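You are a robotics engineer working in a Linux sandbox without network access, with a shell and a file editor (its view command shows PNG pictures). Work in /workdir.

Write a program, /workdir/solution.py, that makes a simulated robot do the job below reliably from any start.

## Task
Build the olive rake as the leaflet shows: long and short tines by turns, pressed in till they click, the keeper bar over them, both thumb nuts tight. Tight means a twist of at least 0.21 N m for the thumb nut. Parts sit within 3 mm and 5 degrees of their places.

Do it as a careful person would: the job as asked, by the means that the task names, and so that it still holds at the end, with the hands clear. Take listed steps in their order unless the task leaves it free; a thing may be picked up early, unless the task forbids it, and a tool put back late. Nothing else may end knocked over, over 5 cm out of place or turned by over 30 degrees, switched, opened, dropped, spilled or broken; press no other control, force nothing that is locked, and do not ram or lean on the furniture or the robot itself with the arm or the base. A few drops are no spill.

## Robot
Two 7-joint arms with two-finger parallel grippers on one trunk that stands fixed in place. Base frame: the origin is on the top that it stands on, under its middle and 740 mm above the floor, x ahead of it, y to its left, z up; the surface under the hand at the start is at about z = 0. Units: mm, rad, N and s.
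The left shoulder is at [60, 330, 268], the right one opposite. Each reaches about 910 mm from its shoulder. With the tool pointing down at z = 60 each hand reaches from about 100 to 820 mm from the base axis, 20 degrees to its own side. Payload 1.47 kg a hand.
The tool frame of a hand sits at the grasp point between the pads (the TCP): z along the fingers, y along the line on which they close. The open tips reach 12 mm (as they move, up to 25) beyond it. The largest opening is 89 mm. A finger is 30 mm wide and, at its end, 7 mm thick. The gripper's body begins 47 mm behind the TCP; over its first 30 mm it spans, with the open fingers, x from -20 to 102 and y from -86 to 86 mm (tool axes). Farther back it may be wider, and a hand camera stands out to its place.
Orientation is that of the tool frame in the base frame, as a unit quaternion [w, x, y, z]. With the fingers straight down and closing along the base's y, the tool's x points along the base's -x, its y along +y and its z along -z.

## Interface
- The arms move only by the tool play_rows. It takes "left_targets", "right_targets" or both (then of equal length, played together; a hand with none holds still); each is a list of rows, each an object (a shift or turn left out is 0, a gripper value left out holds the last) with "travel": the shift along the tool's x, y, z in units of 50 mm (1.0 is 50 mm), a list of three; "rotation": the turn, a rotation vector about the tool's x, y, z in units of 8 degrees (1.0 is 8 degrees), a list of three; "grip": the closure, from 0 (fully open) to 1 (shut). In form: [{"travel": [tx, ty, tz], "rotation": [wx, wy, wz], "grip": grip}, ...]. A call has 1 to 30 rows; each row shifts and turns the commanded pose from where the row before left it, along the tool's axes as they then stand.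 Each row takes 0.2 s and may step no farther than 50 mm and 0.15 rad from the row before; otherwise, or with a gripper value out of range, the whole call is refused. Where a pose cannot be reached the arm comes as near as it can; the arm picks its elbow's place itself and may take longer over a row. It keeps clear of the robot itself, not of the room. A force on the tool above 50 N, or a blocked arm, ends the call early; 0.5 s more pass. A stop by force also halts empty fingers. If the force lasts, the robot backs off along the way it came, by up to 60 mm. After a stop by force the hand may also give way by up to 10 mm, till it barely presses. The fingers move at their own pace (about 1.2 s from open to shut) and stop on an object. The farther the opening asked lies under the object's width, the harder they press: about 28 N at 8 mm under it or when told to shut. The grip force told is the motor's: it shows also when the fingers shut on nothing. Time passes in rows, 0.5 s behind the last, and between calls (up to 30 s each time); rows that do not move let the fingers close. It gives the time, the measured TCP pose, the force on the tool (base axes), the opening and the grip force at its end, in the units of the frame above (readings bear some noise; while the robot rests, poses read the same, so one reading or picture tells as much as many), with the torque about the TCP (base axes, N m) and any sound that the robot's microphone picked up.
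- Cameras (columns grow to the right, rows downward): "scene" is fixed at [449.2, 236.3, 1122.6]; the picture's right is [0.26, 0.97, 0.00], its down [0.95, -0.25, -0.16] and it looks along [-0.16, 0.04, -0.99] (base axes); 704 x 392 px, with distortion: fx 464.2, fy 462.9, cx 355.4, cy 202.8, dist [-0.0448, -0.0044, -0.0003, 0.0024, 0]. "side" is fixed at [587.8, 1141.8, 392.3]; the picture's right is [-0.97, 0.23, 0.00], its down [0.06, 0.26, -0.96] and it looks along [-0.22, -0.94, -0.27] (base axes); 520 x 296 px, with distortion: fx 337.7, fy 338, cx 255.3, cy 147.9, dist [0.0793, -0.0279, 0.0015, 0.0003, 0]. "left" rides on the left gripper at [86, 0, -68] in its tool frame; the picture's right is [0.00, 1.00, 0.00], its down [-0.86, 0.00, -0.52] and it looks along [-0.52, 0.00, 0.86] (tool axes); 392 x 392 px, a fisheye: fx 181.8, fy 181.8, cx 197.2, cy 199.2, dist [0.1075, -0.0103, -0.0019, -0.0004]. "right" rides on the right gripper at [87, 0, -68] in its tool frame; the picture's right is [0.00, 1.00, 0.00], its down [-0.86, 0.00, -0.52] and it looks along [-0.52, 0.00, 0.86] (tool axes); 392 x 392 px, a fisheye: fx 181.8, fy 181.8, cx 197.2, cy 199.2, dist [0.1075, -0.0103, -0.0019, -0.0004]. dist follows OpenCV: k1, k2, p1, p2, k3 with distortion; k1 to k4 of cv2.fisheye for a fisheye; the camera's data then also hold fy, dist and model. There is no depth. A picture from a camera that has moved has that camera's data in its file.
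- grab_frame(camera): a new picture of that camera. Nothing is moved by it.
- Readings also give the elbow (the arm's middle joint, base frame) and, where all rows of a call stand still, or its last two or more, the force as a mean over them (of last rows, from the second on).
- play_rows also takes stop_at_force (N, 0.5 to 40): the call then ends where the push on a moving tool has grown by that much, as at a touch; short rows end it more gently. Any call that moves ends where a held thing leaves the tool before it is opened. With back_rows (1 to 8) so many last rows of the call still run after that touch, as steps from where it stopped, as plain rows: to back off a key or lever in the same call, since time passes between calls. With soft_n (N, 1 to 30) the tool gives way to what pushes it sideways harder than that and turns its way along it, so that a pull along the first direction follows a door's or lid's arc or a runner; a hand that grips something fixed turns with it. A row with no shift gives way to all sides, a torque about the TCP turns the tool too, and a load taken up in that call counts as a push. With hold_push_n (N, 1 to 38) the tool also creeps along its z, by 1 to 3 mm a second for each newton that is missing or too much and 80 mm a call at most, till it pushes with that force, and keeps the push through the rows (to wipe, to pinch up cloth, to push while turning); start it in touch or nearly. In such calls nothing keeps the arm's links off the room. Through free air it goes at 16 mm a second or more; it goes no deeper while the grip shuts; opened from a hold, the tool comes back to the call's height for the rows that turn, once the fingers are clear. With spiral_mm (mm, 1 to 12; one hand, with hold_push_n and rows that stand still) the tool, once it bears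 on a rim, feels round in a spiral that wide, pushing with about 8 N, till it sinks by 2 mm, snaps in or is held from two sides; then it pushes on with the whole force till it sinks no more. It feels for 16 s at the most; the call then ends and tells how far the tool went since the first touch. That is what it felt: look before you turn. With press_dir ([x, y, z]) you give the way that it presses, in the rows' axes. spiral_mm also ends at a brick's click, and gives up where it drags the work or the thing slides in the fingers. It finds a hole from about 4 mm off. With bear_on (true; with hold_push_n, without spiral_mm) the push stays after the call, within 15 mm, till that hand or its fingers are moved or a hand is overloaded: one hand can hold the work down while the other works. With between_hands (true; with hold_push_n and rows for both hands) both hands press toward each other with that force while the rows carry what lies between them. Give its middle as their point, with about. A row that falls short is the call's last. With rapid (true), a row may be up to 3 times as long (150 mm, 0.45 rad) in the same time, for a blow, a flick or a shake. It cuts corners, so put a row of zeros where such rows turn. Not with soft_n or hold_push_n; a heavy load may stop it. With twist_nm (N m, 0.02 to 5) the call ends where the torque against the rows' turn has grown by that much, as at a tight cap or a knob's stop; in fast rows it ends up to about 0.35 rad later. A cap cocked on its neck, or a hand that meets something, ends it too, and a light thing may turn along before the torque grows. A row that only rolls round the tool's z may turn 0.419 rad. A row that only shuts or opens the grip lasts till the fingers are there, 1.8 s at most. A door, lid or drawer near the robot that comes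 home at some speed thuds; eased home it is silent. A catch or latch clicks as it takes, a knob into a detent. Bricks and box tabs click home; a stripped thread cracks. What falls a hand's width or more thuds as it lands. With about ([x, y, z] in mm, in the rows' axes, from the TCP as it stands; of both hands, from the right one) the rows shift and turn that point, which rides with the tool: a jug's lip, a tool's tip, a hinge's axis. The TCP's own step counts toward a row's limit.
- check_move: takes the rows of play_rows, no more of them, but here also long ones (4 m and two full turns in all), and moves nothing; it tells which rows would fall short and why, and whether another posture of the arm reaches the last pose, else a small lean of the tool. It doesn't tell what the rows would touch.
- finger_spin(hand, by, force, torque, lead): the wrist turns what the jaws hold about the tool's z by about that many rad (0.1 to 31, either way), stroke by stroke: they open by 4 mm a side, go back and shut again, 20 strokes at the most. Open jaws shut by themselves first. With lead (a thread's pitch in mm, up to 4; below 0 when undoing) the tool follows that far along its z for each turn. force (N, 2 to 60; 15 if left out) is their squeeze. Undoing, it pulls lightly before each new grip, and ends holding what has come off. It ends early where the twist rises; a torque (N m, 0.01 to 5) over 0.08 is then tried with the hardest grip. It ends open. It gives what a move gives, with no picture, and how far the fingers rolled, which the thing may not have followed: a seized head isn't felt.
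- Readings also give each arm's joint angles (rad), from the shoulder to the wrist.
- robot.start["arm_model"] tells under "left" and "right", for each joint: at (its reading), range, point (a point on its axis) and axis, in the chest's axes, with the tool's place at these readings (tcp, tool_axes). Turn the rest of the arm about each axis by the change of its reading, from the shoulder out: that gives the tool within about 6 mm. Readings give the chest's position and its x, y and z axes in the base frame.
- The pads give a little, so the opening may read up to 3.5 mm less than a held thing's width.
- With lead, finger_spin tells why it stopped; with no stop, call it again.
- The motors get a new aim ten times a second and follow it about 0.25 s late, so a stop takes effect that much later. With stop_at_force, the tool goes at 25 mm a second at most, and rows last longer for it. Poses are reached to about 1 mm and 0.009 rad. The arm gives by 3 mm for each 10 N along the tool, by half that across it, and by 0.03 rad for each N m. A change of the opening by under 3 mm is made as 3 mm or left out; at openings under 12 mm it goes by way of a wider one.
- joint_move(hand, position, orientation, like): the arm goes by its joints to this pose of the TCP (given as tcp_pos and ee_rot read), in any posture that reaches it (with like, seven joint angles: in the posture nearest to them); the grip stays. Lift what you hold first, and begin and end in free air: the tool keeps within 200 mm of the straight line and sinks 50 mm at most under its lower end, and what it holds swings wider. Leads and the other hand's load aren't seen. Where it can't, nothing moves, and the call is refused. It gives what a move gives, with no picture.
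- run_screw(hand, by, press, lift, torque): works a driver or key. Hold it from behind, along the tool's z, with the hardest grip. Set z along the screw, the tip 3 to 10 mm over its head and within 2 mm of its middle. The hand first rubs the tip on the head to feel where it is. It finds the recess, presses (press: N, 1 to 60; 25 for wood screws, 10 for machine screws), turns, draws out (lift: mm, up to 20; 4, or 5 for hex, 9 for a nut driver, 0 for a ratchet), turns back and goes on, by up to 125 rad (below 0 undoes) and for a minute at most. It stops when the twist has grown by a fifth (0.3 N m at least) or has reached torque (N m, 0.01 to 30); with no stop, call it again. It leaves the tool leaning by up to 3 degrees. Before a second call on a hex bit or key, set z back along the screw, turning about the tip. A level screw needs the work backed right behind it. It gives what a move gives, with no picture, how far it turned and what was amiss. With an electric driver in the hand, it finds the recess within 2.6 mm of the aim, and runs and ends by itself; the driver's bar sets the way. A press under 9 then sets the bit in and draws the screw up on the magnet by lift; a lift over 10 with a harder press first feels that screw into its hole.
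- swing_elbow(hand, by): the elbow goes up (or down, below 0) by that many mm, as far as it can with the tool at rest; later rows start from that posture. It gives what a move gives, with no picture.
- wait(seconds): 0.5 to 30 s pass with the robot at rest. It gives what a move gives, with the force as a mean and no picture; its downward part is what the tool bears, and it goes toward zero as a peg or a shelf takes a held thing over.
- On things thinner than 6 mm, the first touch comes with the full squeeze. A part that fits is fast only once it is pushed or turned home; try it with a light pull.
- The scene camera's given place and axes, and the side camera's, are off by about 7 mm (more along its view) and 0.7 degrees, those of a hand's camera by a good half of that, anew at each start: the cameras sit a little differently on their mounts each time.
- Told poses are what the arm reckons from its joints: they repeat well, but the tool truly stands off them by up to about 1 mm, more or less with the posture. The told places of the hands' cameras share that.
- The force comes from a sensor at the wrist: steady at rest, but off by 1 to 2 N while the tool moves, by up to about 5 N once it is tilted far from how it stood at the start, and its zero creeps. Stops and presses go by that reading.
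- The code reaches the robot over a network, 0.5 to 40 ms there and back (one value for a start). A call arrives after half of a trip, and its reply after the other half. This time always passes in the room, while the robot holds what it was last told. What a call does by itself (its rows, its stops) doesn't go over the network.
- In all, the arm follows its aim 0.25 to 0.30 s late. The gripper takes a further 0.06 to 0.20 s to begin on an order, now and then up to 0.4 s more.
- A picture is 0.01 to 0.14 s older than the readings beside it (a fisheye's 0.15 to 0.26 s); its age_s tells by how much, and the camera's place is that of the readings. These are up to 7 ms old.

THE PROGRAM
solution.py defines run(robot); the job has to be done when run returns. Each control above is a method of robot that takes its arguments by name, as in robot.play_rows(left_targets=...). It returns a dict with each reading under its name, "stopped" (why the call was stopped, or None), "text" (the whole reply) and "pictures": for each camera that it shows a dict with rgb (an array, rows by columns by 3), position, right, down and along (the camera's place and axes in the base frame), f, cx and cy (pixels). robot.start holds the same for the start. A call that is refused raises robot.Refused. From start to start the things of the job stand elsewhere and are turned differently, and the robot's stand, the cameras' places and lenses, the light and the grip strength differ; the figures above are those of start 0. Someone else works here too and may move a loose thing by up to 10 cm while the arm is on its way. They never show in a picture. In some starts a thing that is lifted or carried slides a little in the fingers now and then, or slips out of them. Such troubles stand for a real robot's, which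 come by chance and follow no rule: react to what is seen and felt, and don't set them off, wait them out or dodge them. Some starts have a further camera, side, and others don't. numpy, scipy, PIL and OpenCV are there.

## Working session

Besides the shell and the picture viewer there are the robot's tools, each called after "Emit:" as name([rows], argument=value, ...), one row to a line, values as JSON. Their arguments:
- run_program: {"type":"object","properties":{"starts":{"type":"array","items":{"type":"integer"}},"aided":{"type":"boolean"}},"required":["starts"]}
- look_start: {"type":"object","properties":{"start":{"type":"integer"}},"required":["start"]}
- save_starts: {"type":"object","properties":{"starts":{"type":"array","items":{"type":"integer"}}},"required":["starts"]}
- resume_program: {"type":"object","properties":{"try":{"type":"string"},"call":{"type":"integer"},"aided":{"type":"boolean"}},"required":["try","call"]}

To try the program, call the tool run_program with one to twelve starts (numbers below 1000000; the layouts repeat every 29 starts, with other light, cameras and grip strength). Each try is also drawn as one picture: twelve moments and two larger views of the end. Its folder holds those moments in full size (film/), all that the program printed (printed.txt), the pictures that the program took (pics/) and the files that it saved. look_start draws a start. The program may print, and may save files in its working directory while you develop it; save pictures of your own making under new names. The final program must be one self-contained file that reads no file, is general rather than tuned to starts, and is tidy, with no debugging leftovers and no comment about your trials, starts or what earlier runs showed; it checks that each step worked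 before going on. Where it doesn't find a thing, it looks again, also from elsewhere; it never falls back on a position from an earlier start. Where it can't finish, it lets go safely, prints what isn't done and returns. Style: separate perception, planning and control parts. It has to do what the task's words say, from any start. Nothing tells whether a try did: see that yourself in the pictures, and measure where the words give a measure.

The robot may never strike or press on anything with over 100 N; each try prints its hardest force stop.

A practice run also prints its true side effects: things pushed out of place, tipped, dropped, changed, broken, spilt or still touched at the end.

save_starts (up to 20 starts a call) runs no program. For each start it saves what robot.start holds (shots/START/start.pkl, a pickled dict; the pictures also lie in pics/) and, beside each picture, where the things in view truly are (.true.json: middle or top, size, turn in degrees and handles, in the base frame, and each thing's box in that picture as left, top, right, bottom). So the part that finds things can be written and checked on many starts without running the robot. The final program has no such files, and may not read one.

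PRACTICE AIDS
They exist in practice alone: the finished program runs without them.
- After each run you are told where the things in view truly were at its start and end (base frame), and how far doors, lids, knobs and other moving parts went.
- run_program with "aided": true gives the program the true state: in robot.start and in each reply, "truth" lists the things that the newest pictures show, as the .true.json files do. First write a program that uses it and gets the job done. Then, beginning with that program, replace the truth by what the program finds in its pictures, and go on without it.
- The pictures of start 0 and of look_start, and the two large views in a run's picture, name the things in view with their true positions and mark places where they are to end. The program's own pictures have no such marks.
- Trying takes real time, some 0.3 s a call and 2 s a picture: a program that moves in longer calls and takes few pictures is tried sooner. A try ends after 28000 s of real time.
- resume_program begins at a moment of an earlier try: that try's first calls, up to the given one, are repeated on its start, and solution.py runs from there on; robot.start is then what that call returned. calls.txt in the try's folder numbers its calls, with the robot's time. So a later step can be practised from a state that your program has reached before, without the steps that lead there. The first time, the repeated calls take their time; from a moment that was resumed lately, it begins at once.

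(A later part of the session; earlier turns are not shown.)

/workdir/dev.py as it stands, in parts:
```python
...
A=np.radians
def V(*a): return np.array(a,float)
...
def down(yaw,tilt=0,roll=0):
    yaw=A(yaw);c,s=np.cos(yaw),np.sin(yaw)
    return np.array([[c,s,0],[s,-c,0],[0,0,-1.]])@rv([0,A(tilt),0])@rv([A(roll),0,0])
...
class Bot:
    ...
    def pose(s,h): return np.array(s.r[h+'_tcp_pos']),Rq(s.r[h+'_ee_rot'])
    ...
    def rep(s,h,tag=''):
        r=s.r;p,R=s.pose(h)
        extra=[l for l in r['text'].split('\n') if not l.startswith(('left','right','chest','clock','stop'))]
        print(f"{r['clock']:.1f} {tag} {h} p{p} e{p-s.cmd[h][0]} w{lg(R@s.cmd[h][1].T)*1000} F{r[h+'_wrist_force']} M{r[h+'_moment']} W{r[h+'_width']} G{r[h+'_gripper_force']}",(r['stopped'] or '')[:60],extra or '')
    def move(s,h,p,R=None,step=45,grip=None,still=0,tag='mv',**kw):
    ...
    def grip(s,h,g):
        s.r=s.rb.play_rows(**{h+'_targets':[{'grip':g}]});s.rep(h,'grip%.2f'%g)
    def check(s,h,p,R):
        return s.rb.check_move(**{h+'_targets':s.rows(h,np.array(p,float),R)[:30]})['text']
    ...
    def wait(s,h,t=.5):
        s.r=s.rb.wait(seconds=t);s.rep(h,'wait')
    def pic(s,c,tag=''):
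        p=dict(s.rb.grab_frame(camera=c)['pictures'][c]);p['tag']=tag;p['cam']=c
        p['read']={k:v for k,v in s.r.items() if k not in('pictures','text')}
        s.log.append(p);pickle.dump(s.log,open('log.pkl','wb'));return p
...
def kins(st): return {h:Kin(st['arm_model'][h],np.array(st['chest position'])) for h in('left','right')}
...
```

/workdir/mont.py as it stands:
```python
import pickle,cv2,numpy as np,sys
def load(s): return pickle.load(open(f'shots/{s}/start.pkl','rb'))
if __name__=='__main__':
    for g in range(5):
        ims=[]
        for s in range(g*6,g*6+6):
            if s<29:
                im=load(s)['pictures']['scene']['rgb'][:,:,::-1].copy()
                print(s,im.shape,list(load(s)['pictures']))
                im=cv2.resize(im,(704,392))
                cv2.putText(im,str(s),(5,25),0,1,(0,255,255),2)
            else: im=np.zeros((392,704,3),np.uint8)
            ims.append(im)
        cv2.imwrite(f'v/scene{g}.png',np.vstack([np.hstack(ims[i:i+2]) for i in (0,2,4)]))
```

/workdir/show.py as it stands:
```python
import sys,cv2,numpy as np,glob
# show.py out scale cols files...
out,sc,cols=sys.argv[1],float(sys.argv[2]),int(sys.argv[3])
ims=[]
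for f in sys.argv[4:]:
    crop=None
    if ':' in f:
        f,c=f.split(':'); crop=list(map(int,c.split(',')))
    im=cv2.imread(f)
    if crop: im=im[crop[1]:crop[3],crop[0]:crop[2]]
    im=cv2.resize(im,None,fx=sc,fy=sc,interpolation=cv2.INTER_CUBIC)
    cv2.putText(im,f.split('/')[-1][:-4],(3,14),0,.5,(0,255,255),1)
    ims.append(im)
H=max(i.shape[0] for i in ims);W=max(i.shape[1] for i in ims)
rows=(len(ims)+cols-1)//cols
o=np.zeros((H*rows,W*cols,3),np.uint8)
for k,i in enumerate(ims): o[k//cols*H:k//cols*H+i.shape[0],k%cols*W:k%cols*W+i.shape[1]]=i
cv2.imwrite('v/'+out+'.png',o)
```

View /workdir/v/a.png

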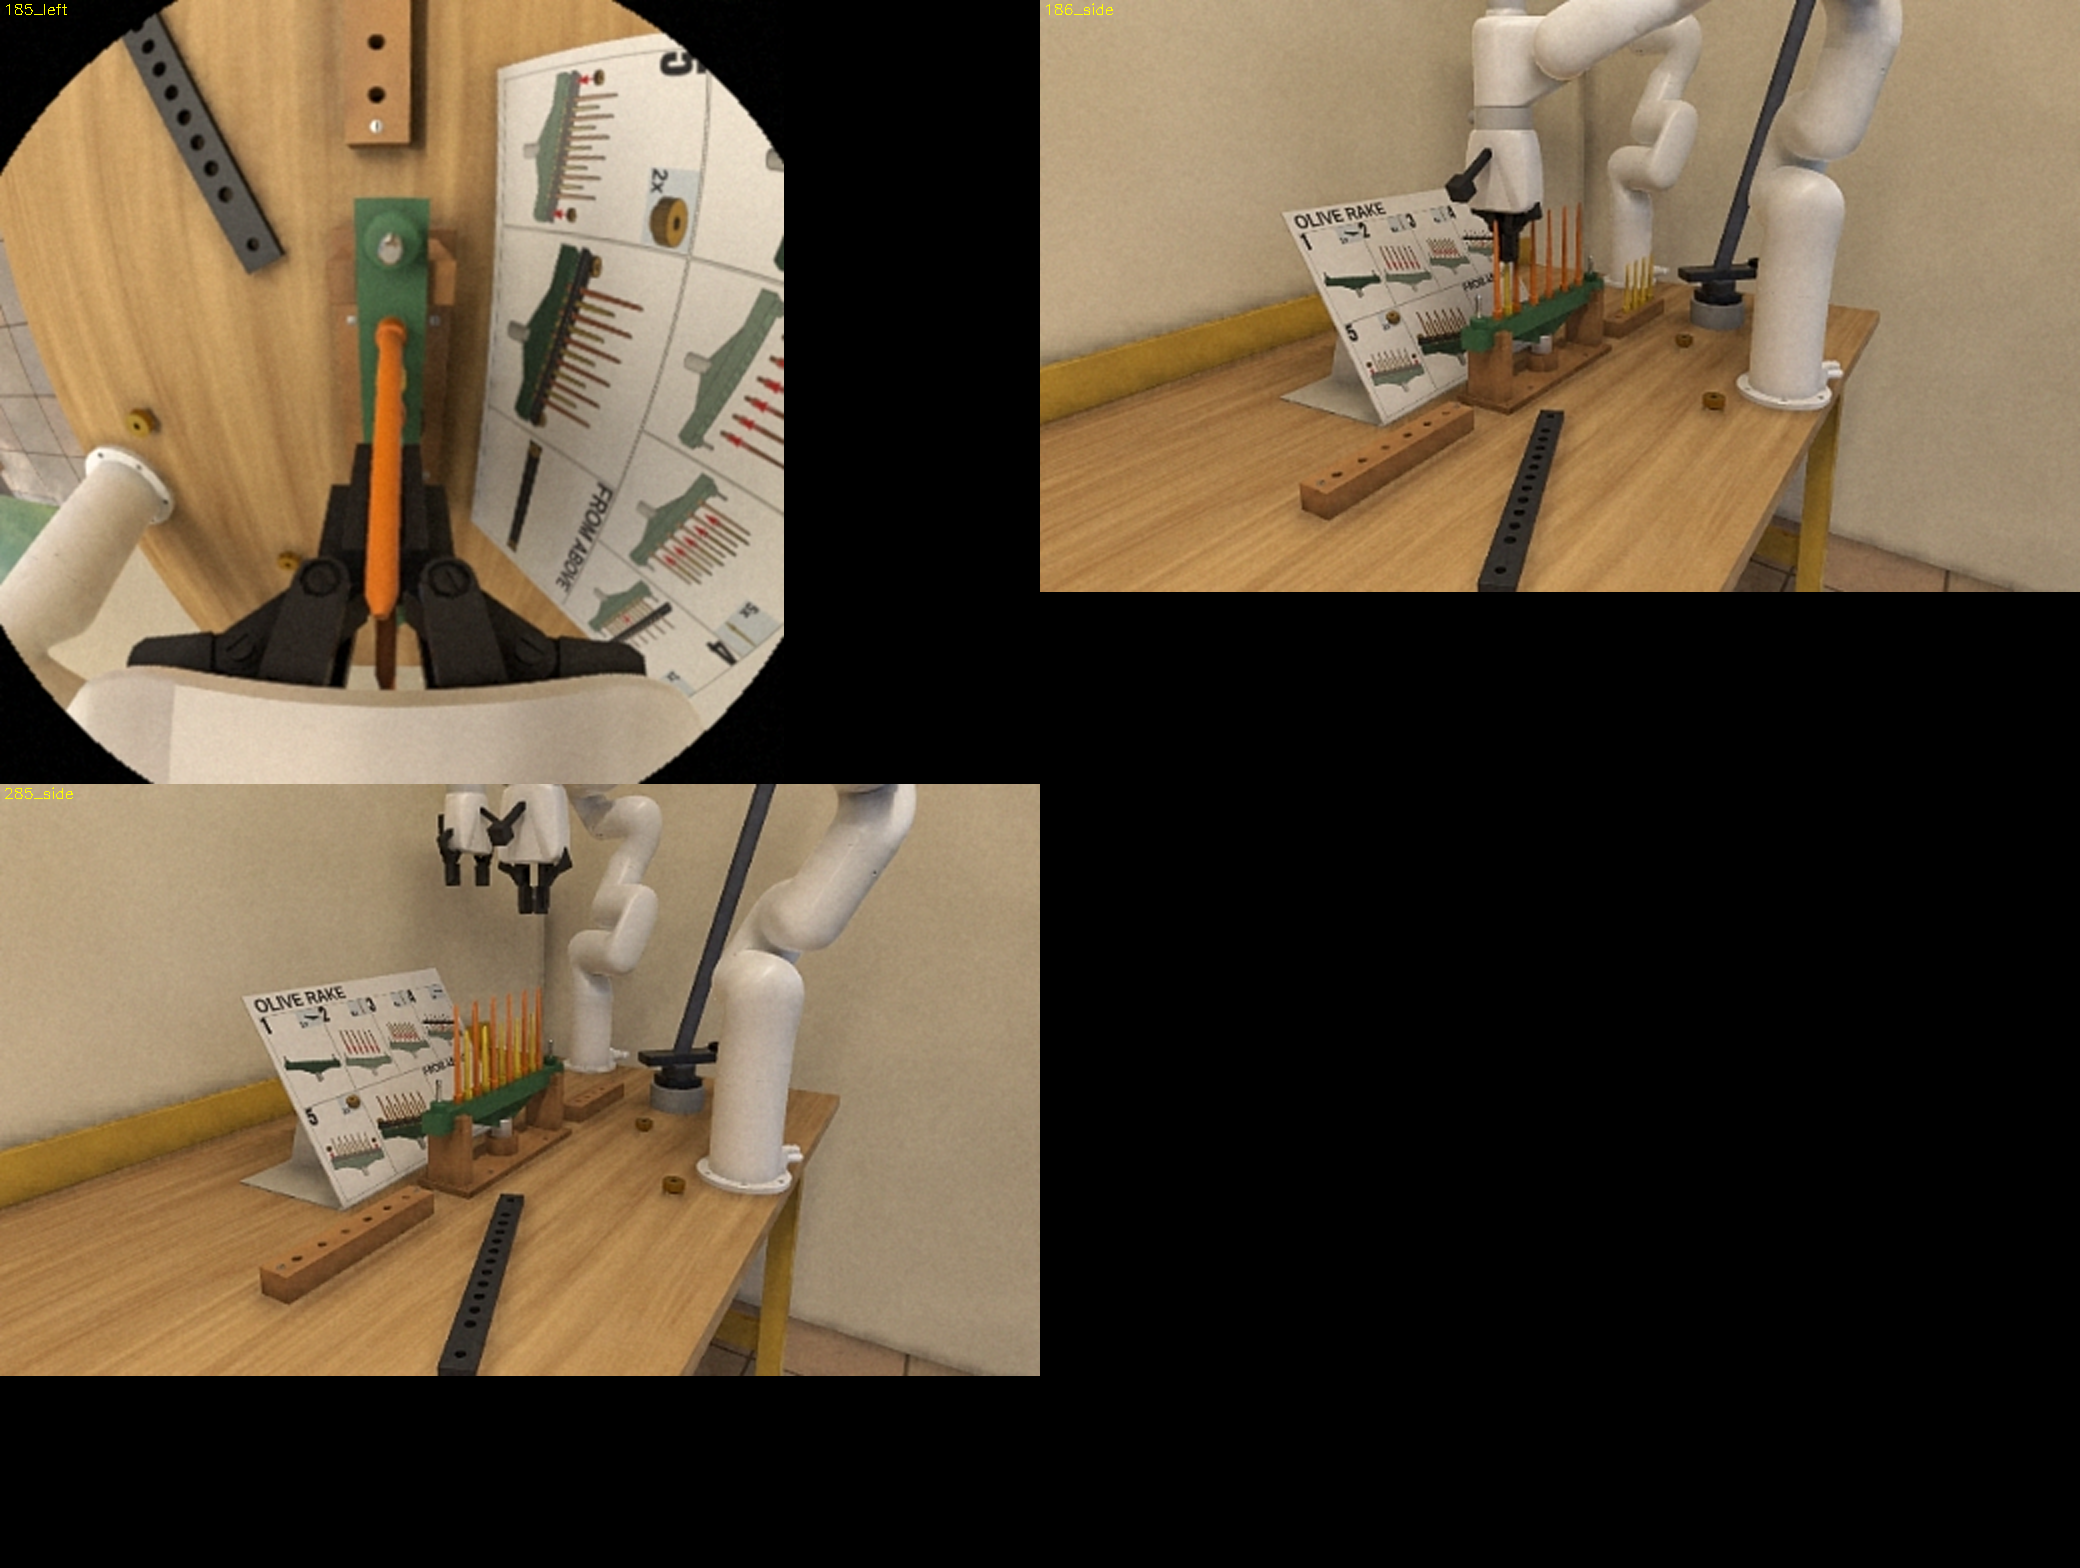

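```bash
cd /workdir; cat > solution.py <<'E'
import sys; sys.path.insert(0,'/workdir')
from dev import *
from mont import load
def run(robot):
    b=Bot(robot);L='left';Rr='right'
    print(list(robot.start))
    b.wait(L) 
E
cat > solution.py <<'E'
import sys; sys.path.insert(0,'/workdir')
from dev import *
import pickle
def run(robot):
    L='left';Rr='right';K=kins(pickle.load(open('/workdir/shots/0/start.pkl','rb')))
    print(list(robot.start))
    class W:
        start=robot.wait(seconds=.5)
        def __getattr__(s,k): return getattr(robot,k)
    b=Bot(W())
    H=V(381.8,183.8,0);u=V(1,1,0)/2**.5;n=V(-1,1,0)/2**.5;Z=V(0,0,1);R=down(45)
    for k,(hu,z) in enumerate([(22,160),(88,130),(44,130),(-88,130)]):
        P=H+u*hu
        b.go(L,P+Z*310,R);b.go(L,P+Z*(z+90),R,step=20);b.grip(L,1)
        p0=b.cmd[L][0]
        if k%2==0:
            for d in(8,10,12,14,16,18,20):
                b.move(L,p0-Z*d,R,step=3)
                if 'snap' in b.r['text']: break
            b.move(L,p0,R,step=5)
        else:
            b.r=robot.play_rows(left_targets=[{'travel':[0,0,0]}]*15,hold_push_n=34);b.rep(L,'hold');print(b.r['text'][-300:])
            b.wait(L);b.cmd[L]=b.pose(L)
        b.grip(L,.8);b.go(L,P+Z*310,R)
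    B=V(462,499,0);ub=V(np.cos(A(69)),np.sin(A(69)),0);R=down(69)
    G=B+ub*148
    b.go(L,G+Z*300,R,grip=.4);b.go(L,G+Z*60,R);b.wait(L);b.pic(L)
    b.move(L,G+Z*10,R,step=3,stop_at_force=4);b.move(L,b.cmd[L][0]+Z*4,R);b.grip(L,1);b.pic(L)
    b.go(L,b.cmd[L][0]+Z*10,R,step=4);b.wait(L);b.pic(L)
    b.go(L,b.cmd[L][0]+Z*60,R,step=10);b.wait(L,3);b.pic(L);b.pic('side')
E
```

```text
(no output)
```

Emit:
resume_program(try="007_start0", call=249)

```text
start 0: the program ran to its end; ended at 392 s after 53 calls; force stops 0; side effects: rake keeper is still touched; picture: runs/008_start0/film.png
truly, at the start (base frame, mm): keeper bar middle [462.0, 499.0, 6.0], turned -111.0 degrees; long tine middle [661.0, 477.0, 89.0], turned -135.0 degrees; long tine middle [637.0, 453.0, 89.0], turned -135.0 degrees; long tine middle [613.0, 429.0, 89.0], turned -135.0 degrees; long tine middle [589.0, 405.0, 89.0], turned -135.0 degrees; long tine middle [565.0, 381.0, 89.0], turned -135.0 degrees; long tine middle [541.0, 357.0, 89.0], turned -135.0 degrees; short tine middle [204.0, 20.0, 69.0], turned -135.0 degrees; short tine middle [180.0, -4.0, 69.0], turned -135.0 degrees; short tine middle [156.0, -28.0, 69.0], turned -135.0 degrees; short tine middle [132.0, -52.0, 69.0], turned -135.0 degrees; short tine middle [107.0, -76.0, 69.0], turned -135.0 degrees; thumb nut middle [179.0, 355.0, 8.0], turned 128.0 degrees; thumb nut middle [115.0, 111.0, 8.0], turned -156.0 degrees; leaflet middle [547.0, 100.0, 133.0], turned -132.0 degrees; rake head middle [382.0, 184.0, 88.0], turned -135.0 degrees
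truly, at the end (base frame, mm): keeper bar middle [462.0, 498.0, 75.0], turned -111.0 degrees; long tine middle [460.0, 262.0, 177.0], turned -135.0 degrees; long tine middle [429.0, 231.0, 177.0], turned -135.0 degrees; long tine middle [398.0, 199.0, 177.0], turned -135.0 degrees; long tine middle [367.0, 168.0, 177.0], turned -136.0 degrees; long tine middle [336.0, 137.0, 177.0], turned -135.0 degrees; long tine middle [305.0, 106.0, 177.0], turned -136.0 degrees; short tine middle [445.0, 246.0, 157.0], turned -135.0 degrees; short tine middle [413.0, 215.0, 157.0], turned -137.0 degrees; short tine middle [382.0, 184.0, 157.0], turned -134.0 degrees; short tine middle [351.0, 153.0, 157.0], turned -135.0 degrees; short tine middle [320.0, 122.0, 157.0], turned -137.0 degrees; thumb nut middle [179.0, 355.0, 8.0], turned 128.0 degrees; thumb nut middle [115.0, 111.0, 8.0], turned -156.0 degrees
85 -5.82] F[0.4, -0.3, 0.2] M[0.03, 0.06, -0.01] W18.1 G0.1  
363.6 mv left p[318.9 121.7 220.3] e[-0.67  0.13  0.3 ] w[-0.45  6.31 -5.82] F[0.3, 0.0, -0.5] M[-0.01, 0.05, 0.0] W18.1 G0.1  
365.0 grip1.00 left p[319.8 121.4 220.5] e[ 0.23 -0.17  0.5 ] w[-2.3   5.54 -5.82] F[0.2, 0.1, -0.2] M[-0.02, 0.04, 0.0] W6.3 G27.1  
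368.6 hold left p[322.5 119.2 209.8] e[  2.93  -2.37 -10.2 ] w[-2.16 -5.23 -5.82] F[-6.0, 5.5, 31.9] M[0.34, 0.31, 0.01] W7.1 G27.9  ['heard: snap']
0
right_joint angles: [0.379, -0.476, -0.023, 1.937, -0.005, 1.682, -1.997]
right_elbow: [-21.0, -363.9, 552.9]
left joints allow a turn about the tool's z of: [5.411, -2.443]
chest position: [0.1, -0.1, 268.1]
chest axes: [[1.0, 0.0, 0.0004], [0.0, 1.0, 0.0001], [-0.0004, -0.0001, 1.0]]
heard: snap
369.6 wait left p[322.4 119.2 209.7] e[  2.83  -2.37 -10.3 ] w[-2.93 -3.38 -5.82] F[-5.9, 5.4, 31.6] M[0.36, 0.31, 0.02] W7.1 G27.6  
371.6 grip0.80 left p[321.2 120.  209.8] e[-1.2  0.8  0.1] w[4.79 4.13 0.  ] F[0.1, -0.2, -0.3] M[0.02, 0.02, 0.0] W18.1 G0.0  
372.9 mv left p[317.5 124.6 292.7] e[ -2.07   3.03 -17.3 ] w[1.4  7.07 4.95] F[-0.1, -0.3, -0.3] M[0.04, 0.0, 0.0] W18.1 G0.0  
376.1 mv left p[515.9 637.2 298.5] e[ 0.86  0.03 -1.5 ] w[-5.56  1.03 -1.66] F[-0.3, 0.2, 0.0] M[-0.03, -0.03, 0.0] W52.7 G0.0  
377.9 mv left p[515.7 636.6  59.5] e[ 0.66 -0.57 -0.5 ] w[-2.27  3.3  -3.31] F[0.3, 0.2, -0.1] M[-0.04, 0.04, 0.0] W52.7 G0.1  
378.9 wait left p[515.7 636.1  59.6] e[ 0.66 -1.07 -0.4 ] w[-1.13  1.65 -6.09] F[0.2, -0.4, -0.1] M[0.05, 0.03, 0.0] W52.7 G0.0  
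382.5 mv left p[515.9 637.   22.3] e[ 0.86 -0.17 12.3 ] w[ 0.    0.   -3.31] F[0.2, -0.1, 0.3] M[-0.01, 0.02, 0.0] W52.7 G0.1 stopped in row 15 (left hand): the force on the tool changed 
383.3 mv left p[515.6 636.8  26.3] e[-0.3 -0.2  0. ] w[ 0.    0.   -3.31] F[-0.1, 0.2, 0.0] M[-0.04, -0.02, 0.0] W52.7 G0.0  
384.7 grip1.00 left p[515.7 636.8  26.2] e[-0.2 -0.2 -0.1] w[0.  0.  3.9] F[0.2, 0.2, 0.0] M[-0.07, 0.02, 0.03] W31.9 G28.8  
385.9 mv left p[514.9 636.9  36.1] e[-1.  -0.1 -0.2] w[ 6.7  -2.68  3.9 ] F[0.1, -0.2, -1.5] M[0.2, -0.05, 0.0] W31.9 G27.9  
386.9 wait left p[514.9 636.7  36. ] e[-1.  -0.3 -0.3] w[ 6.69 -2.68  1.12] F[0.0, -0.2, -1.5] M[0.2, -0.07, 0.0] W31.9 G28.2  
388.7 mv left p[514.9 636.2  95.9] e[-1.  -0.8 -0.4] w[ 1.13 -1.65  3.9 ] F[0.1, -0.2, -1.6] M[0.2, -0.05, 0.0] W31.9 G27.7  
392.2 wait left p[515.1 636.   96. ] e[-0.8 -1.  -0.3] w[ 2.78 -0.52  1.12] F[0.1, -0.2, -1.6] M[0.21, -0.05, 0.0] W31.9 G27.3
```

```bash
cd /workdir; head -36 runs/008_start0/printed.txt | grep -v '^left\|^right\|^chest'| cut -c1-170; tail -3 runs/008_start0/calls.txt;P=runs/008_start0/pics; ls $P; python3 show.py a 1.5 3 $(ls $P/*left.png | tail -4) $(ls $P/*side.png | tail -1)
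```

```text
['stopped', 'text', 'clock', 'left_tcp_pos', 'left_ee_rot', 'left_wrist_force', 'left_moment', 'left_width', 'left_gripper_force', 'left_joint angles', 'left_elbow', 'rig
323.6 mv left p[397.4 198.9 309.8] e[ 0.04 -0.46 -0.2 ] w[1.85 0.77 4.95] F[0.3, 0.1, -0.2] M[-0.02, 0.04, 0.0] W18.1 G0.1  
324.8 mv left p[397.3 198.8 250.3] e[-0.06 -0.56  0.3 ] w[1.85 0.77 3.11] F[0.1, 0.0, 0.2] M[-0.01, 0.02, 0.0] W18.1 G0.0  
326.1 grip1.00 left p[397.2 198.8 249.8] e[-0.16 -0.56 -0.2 ] w[0.   0.   0.49] F[-0.2, 0.4, 0.1] M[-0.06, -0.02, 0.0] W6.3 G27.4  
327.3 mv left p[399.2 197.9 249.4] e[ 1.84 -1.46  7.4 ] w[-0.32 -4.46  0.49] F[-1.6, 0.5, 11.6] M[0.04, 0.16, 0.0] W6.3 G26.8  
328.1 mv left p[399.5 197.8 249.4] e[ 2.14 -1.56  9.4 ] w[-0.32 -4.46  0.49] F[-2.3, 0.9, 16.7] M[0.09, 0.25, 0.01] W6.3 G27.4  
328.9 mv left p[400.1 198.1 249.3] e[ 2.74 -1.26 11.3 ] w[-0.32 -4.46  3.11] F[-2.0, 1.2, 18.3] M[0.14, 0.26, 0.01] W6.3 G27.3  
329.6 mv left p[400.1 197.6 249.2] e[ 2.74 -1.76 13.2 ] w[-1.4  -7.07  0.49] F[-2.4, 1.2, 21.5] M[0.15, 0.34, 0.0] W6.3 G27.3  
330.4 mv left p[399.8 197.8 248.4] e[ 2.44 -1.56 14.4 ] w[-1.4  -7.07  0.49] F[-5.9, 1.1, 24.0] M[0.15, 0.32, 0.01] W6.3 G27.1  ['heard: snap']
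332.6 mv left p[397.8 198.7 249.8] e[ 0.44 -0.66 -0.2 ] w[1.85 0.77 0.49] F[-0.4, 0.0, -0.6] M[-0.01, 0.0, -0.01] W6.3 G27.0  
334.5 grip0.80 left p[397.8 198.7 250.3] e[ 0.44 -0.66  0.3 ] w[2.93 3.38 0.49] F[0.1, -0.1, -0.1] M[0.0, 0.02, 0.0] W18.1 G0.1  
335.5 mv left p[397.4 198.8 309.6] e[ 0.04 -0.56 -0.4 ] w[1.85 0.77 0.49] F[-0.5, 0.1, -0.1] M[-0.03, -0.05, 0.01] W18.1 G0.1  
336.4 mv left p[444.7 245.8 309.8] e[ 0.67 -0.23 -0.2 ] w[1.08 2.61 0.49] F[0.2, 0.5, -0.2] M[-0.09, 0.02, 0.0] W18.1 G0.0  
338.0 mv left p[444.2 245.7 219.4] e[ 0.17 -0.33 -0.6 ] w[2.93 3.38 0.49] F[0.2, -0.1, 0.2] M[0.01, 0.03, 0.0] W18.1 G0.0  
339.2 grip1.00 left p[444.2 245.7 219.5] e[ 0.17 -0.33 -0.5 ] w[2.93 3.38 0.49] F[0.2, -0.2, 0.2] M[0.04, 0.03, 0.0] W6.3 G27.7  
342.7 hold left p[448.6 246.  209.1] e[  4.57  -0.03 -10.9 ] w[  7.2  -12.17   0.49] F[-5.8, 5.3, 32.3] M[0.2, 0.37, 0.0] W7.1 G28.0  ['heard: snap']
0
heard: snap
343.8 wait left p[448.5 246.  209. ] e[  4.47  -0.03 -11.  ] w[  5.36 -12.93   0.49] F[-5.9, 5.1, 32.1] M[0.21, 0.35, 0.01] W7.1 G27.2  
345.8 grip0.80 left p[447.2 245.8 208.9] e[-1.3 -0.2 -0.1] w[4.01 5.99 0.04] F[-0.1, 0.1, 0.3] M[-0.02, -0.01, 0.01] W18.1 G0.1  
346.9 mv left p[440.1 246.4 290.7] e[ -3.93   0.37 -19.3 ] w[-3.83  9.24  3.11] F[-0.3, 0.0, 0.3] M[-0.01, -0.03, 0.01] W18.1 G0.0  
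347.9 mv left p[413.2 214.6 310.3] e[ 0.29 -0.31  0.3 ] w[-0.45  6.31 -7.67] F[-0.3, 0.2, -0.2] M[-0.04, -0.05, 0.0] W18.1 G0.1  
349.6 mv left p[413.5 214.8 220.3] e[ 0.59 -0.11  0.3 ] w[-0.45  6.31 -5.82] F[0.1, -0.2, -0.3] M[0.02, 0.02, 0.0] W18.1 G0.0  
350.8 grip1.00 left p[413.4 214.7 220.4] e[ 0.49 -0.21  0.4 ] w[-2.3   5.54 -5.82] F[0.2, 0.0, 0.0] M[-0.01, 0.02, 0.0] W6.3 G27.3  
352.0 mv left p[415.7 213.8 220.2] e[ 2.79 -1.11  8.2 ] w[-3.7  -1.53 -5.82] F[-1.4, 0.5, 13.3] M[0.04, 0.15, 0.0] W6.3 G27.1  
352.7 mv left p[415.8 213.7 220.2] e[ 2.89 -1.21 10.2 ] w[-2.93 -3.38 -5.82] F[-1.8, 0.6, 16.3] M[0.05, 0.16, 0.0] W6.3 G27.3  
353.5 mv left p[416.3 213.5 219.8] e[ 3.39 -1.41 11.8 ] w[-2.93 -3.38 -5.82] F[-2.2, 0.8, 19.6] M[0.09, 0.22, 0.0] W6.3 G27.4  
354.3 mv left p[416.5 213.4 219.7] e[ 3.59 -1.51 13.7 ] w[-4.01 -5.99 -5.82] F[-2.1, 0.8, 21.0] M[0.09, 0.19, 0.0] W6.3 G27.6  
355.0 mv left p[417.6 213.1 219.5] e[ 4.69 -1.81 15.5 ] w[-3.25 -7.84 -5.82] F[-1.8, 1.0, 23.8] M[0.17, 0.21, 0.0] W6.7 G26.8  
355.8 mv left p[417.3 213.8 218.6] e[ 4.39 -1.11 16.6 ] w[  0.13 -10.77  -5.82] F[-4.1, 2.9, 26.6] M[0.21, 0.17, 0.0] W6.3 G27.8  ['heard: snap']
358.0 mv left p[413.2 214.4 219.7] e[ 0.29 -0.51 -0.3 ] w[-1.21  8.16 -7.67] F[-0.7, -0.8, -1.4] M[0.0, 0.05, 0.0] W6.3 G27.3  
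300 392.2 s wait
301 392.2 s grab_frame
302 392.3 s grab_frame
287_scene.json
287_scene.png
332_left.json
332_left.png
336_left.json
336_left.png
339_left.json
339_left.png
342_left.json
342_left.png
343_side.json
343_side.png
```

View /workdir/v/a.png

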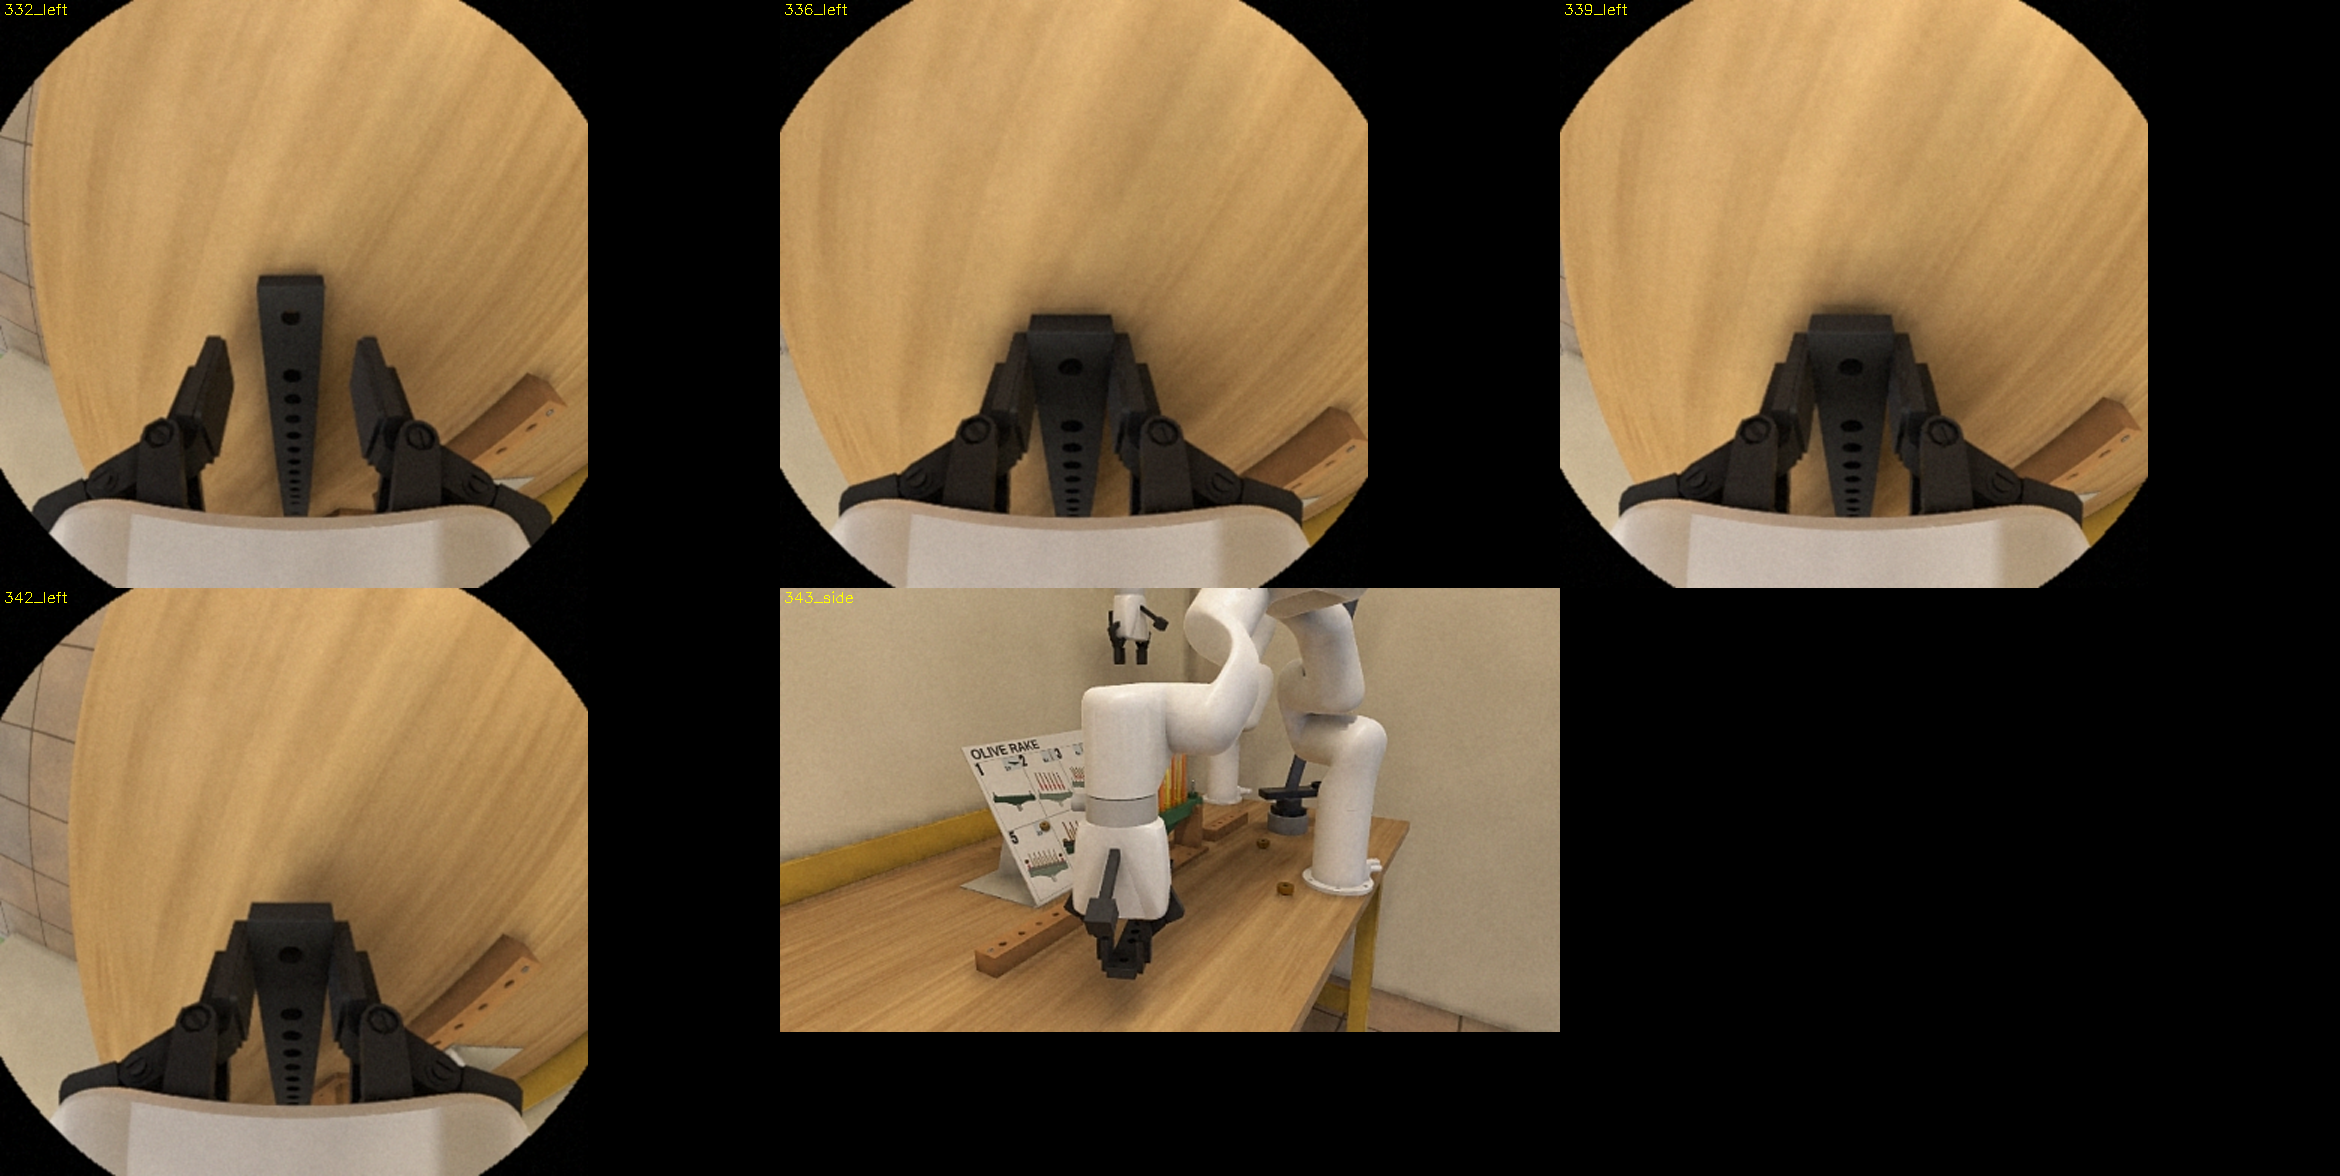

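```bash
cd /workdir; cat >> dev.py <<'E'
def resume(robot):
    class W:
        start=robot.wait(seconds=.5)
        def __getattr__(s,k): return getattr(robot,k)
    return Bot(W()),kins(pickle.load(open('/workdir/shots/0/start.pkl','rb')))
E
cat > solution.py <<'E'
import sys; sys.path.insert(0,'/workdir')
from dev import *
def run(robot):
    L='left';Rr='right';b,K=resume(robot)
    H=V(381.8,183.8,0);u=V(1,1,0)/2**.5;n=V(-1,1,0)/2**.5;Z=V(0,0,1);R=down(45)
    b.go(L,b.cmd[L][0]+Z*200,step=25)
    P=H+u*148
    b.go(L,P+Z*300,R,step=25);b.go(L,P+Z*290,R,tol=.7);b.pic(L);b.pic('scene')
    for z in (270,250,230,200,175,150):
        b.move(L,P+Z*z,R,step=4,stop_at_force=4)
        if z in(270,200,150): b.pic(L)
    b.wait(L);b.pic('side')
    b.grip(L,.45);b.go(L,P+Z*300,R);b.pic(L)
    b.go(L,H+Z*340+n*50,down(135));b.pic(L)
    b.go(L,V(190,110,300),down(-60))
    print(b.r['left_joint angles'])
    for p,y,t in [((115,111,25),-76,0),((115,111,25),14,0),((115,111,25),-76,-20),((84,17,25),0,0),((84,17,25),0,-20),((84,17,25),0,-35),((50,69,25),54,0),((50,69,25),54,-20),((0,0,25),0,0),((0,0,200),0,0),((179,355,25),12,0),((179,355,25),12,-30),((179,355,25),12,-50),((82,235,25),-77,-30),((82,235,25),-77,-50)]:
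        print(p,y,t,b.check(L,V(*p),down(y,t)))
    b.go(L,V(380,400,330),down(20))
    for p,y,t in [((115,111,25),90,0),((84,17,25),0,0),((84,17,25),0,-20),((84,17,25),0,-35),((50,69,25),54,0),((50,69,25),54,-20),((179,355,25),12,0),((179,355,25),12,-30),((82,235,25),-77,0),((82,235,25),-77,-30),((82,235,25),90,20)]:
        print('R',p,y,t,b.check(Rr,V(*p),down(y,t)))
E
```

```text
(no output)
```

Emit:
resume_program(try="008_start0", call=302)

```text
start 0: the program ran to its end; ended at 425 s after 51 calls; force stops 0; side effects: none; picture: runs/009_start0/film.png
truly, at the start (base frame, mm): keeper bar middle [462.0, 499.0, 6.0], turned -111.0 degrees; long tine middle [661.0, 477.0, 89.0], turned -135.0 degrees; long tine middle [637.0, 453.0, 89.0], turned -135.0 degrees; long tine middle [613.0, 429.0, 89.0], turned -135.0 degrees; long tine middle [589.0, 405.0, 89.0], turned -135.0 degrees; long tine middle [565.0, 381.0, 89.0], turned -135.0 degrees; long tine middle [541.0, 357.0, 89.0], turned -135.0 degrees; short tine middle [204.0, 20.0, 69.0], turned -135.0 degrees; short tine middle [180.0, -4.0, 69.0], turned -135.0 degrees; short tine middle [156.0, -28.0, 69.0], turned -135.0 degrees; short tine middle [132.0, -52.0, 69.0], turned -135.0 degrees; short tine middle [107.0, -76.0, 69.0], turned -135.0 degrees; thumb nut middle [179.0, 355.0, 8.0], turned 128.0 degrees; thumb nut middle [115.0, 111.0, 8.0], turned -156.0 degrees; leaflet middle [547.0, 100.0, 133.0], turned -132.0 degrees; rake head middle [382.0, 184.0, 88.0], turned -135.0 degrees
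truly, at the end (base frame, mm): keeper bar middle [383.0, 184.0, 136.0], turned -135.0 degrees; long tine middle [460.0, 262.0, 177.0], turned -135.0 degrees; long tine middle [429.0, 231.0, 177.0], turned -135.0 degrees; long tine middle [398.0, 200.0, 177.0], turned -135.0 degrees; long tine middle [367.0, 168.0, 177.0], turned -136.0 degrees; long tine middle [336.0, 137.0, 177.0], turned -135.0 degrees; long tine middle [305.0, 106.0, 177.0], turned -136.0 degrees; short tine middle [445.0, 246.0, 157.0], turned -135.0 degrees; short tine middle [414.0, 215.0, 157.0], turned -137.0 degrees; short tine middle [382.0, 184.0, 157.0], turned -134.0 degrees; short tine middle [351.0, 153.0, 157.0], turned -135.0 degrees; short tine middle [320.0, 122.0, 157.0], turned -137.0 degrees; thumb nut middle [179.0, 355.0, 8.0], turned 128.0 degrees; thumb nut middle [115.0, 111.0, 8.0], turned -156.0 degrees; rake head middle [382.0, 184.0, 88.0], turned -135.0 degrees; leaflet middle [547.0, 100.0, 133.0], turned -132.0 degrees
 7: the arm would meet the other arm; short by 4.0 mm and 0.017 rad; no clear posture reaches the last pose from here; it does with the tool turned by [0.262, 0.0, 0.0] rad about the base axes)
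R (84, 17, 25) 0 -20 right hand would fall short: row 7, 8, 9, 10, 11, 12, 13, 14, 15, 16, 17 (row 7: the arm would meet the other arm; short by 20.0 mm and 0.087 rad; no clear posture reaches the last pose from here; it does with the tool turned by [0.489, 0.0, -0.175] rad about the base axes)
R (84, 17, 25) 0 -35 right hand would fall short: row 7, 8, 9, 10, 11, 12, 13, 14, 15, 16, 17, 18 (row 7: the arm would meet the other arm; short by 19.0 mm and 0.087 rad; no clear posture reaches the last pose from here; it does with the tool turned by [0.436, 0.0, -0.297] rad about the base axes)
R (50, 69, 25) 54 0 right hand would fall short: row 5, 6, 7, 8, 9, 10, 11, 12, 13 (row 5: the arm would meet the other arm; short by 32.0 mm and 0.07 rad; another posture of the arm reaches the last pose)
R (50, 69, 25) 54 -20 right hand would fall short: row 5, 6, 7, 8, 9, 10, 11, 12, 13 (row 5: the arm would meet the other arm; short by 43.0 mm and 0.105 rad; no clear posture reaches the last pose from here; it does with the tool turned by [0.209, -0.157, 0.0] rad about the base axes)
R (179, 355, 25) 12 0 right hand would fall short: row 4, 5, 6, 7, 8, 9, 10, 11, 12, 13, 14, 15, 16, 17 (row 4: the arm would meet the other arm; short by 5.0 mm and 0.017 rad; no clear posture reaches the last pose from here)
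R (179, 355, 25) 12 -30 right hand would fall short: row 4, 5, 6, 7, 8, 9, 10, 11, 12, 13, 14, 15, 16, 17 (row 4: the arm would meet the other arm; short by 13.0 mm and 0.035 rad; no clear posture reaches the last pose from here)
R (82, 235, 25) -77 0 right hand would fall short: row 6, 7, 8, 9, 10, 11, 12, 13, 14, 15, 16, 17, 18, 19 (row 6: the arm would meet the other arm; short by 25.0 mm and 0.105 rad; no clear posture reaches the last pose from here)
R (82, 235, 25) -77 -30 right hand would fall short: row 6, 7, 8, 9, 10, 11, 12, 13, 14, 15, 16, 17, 18, 19 (row 6: the arm would meet the other arm; short by 15.0 mm and 0.052 rad; no clear posture reaches the last pose from here; it does with the tool turned by [0.105, -0.436, -0.262] rad about the base axes)
R (82, 235, 25) 90 20 right hand would fall short: row 5, 6, 7, 8, 9, 10, 11, 12, 13, 14, 15 (row 5: the arm would meet the other arm; short by 33.0 mm and 0.035 rad; no clear posture reaches the last pose from here)
```

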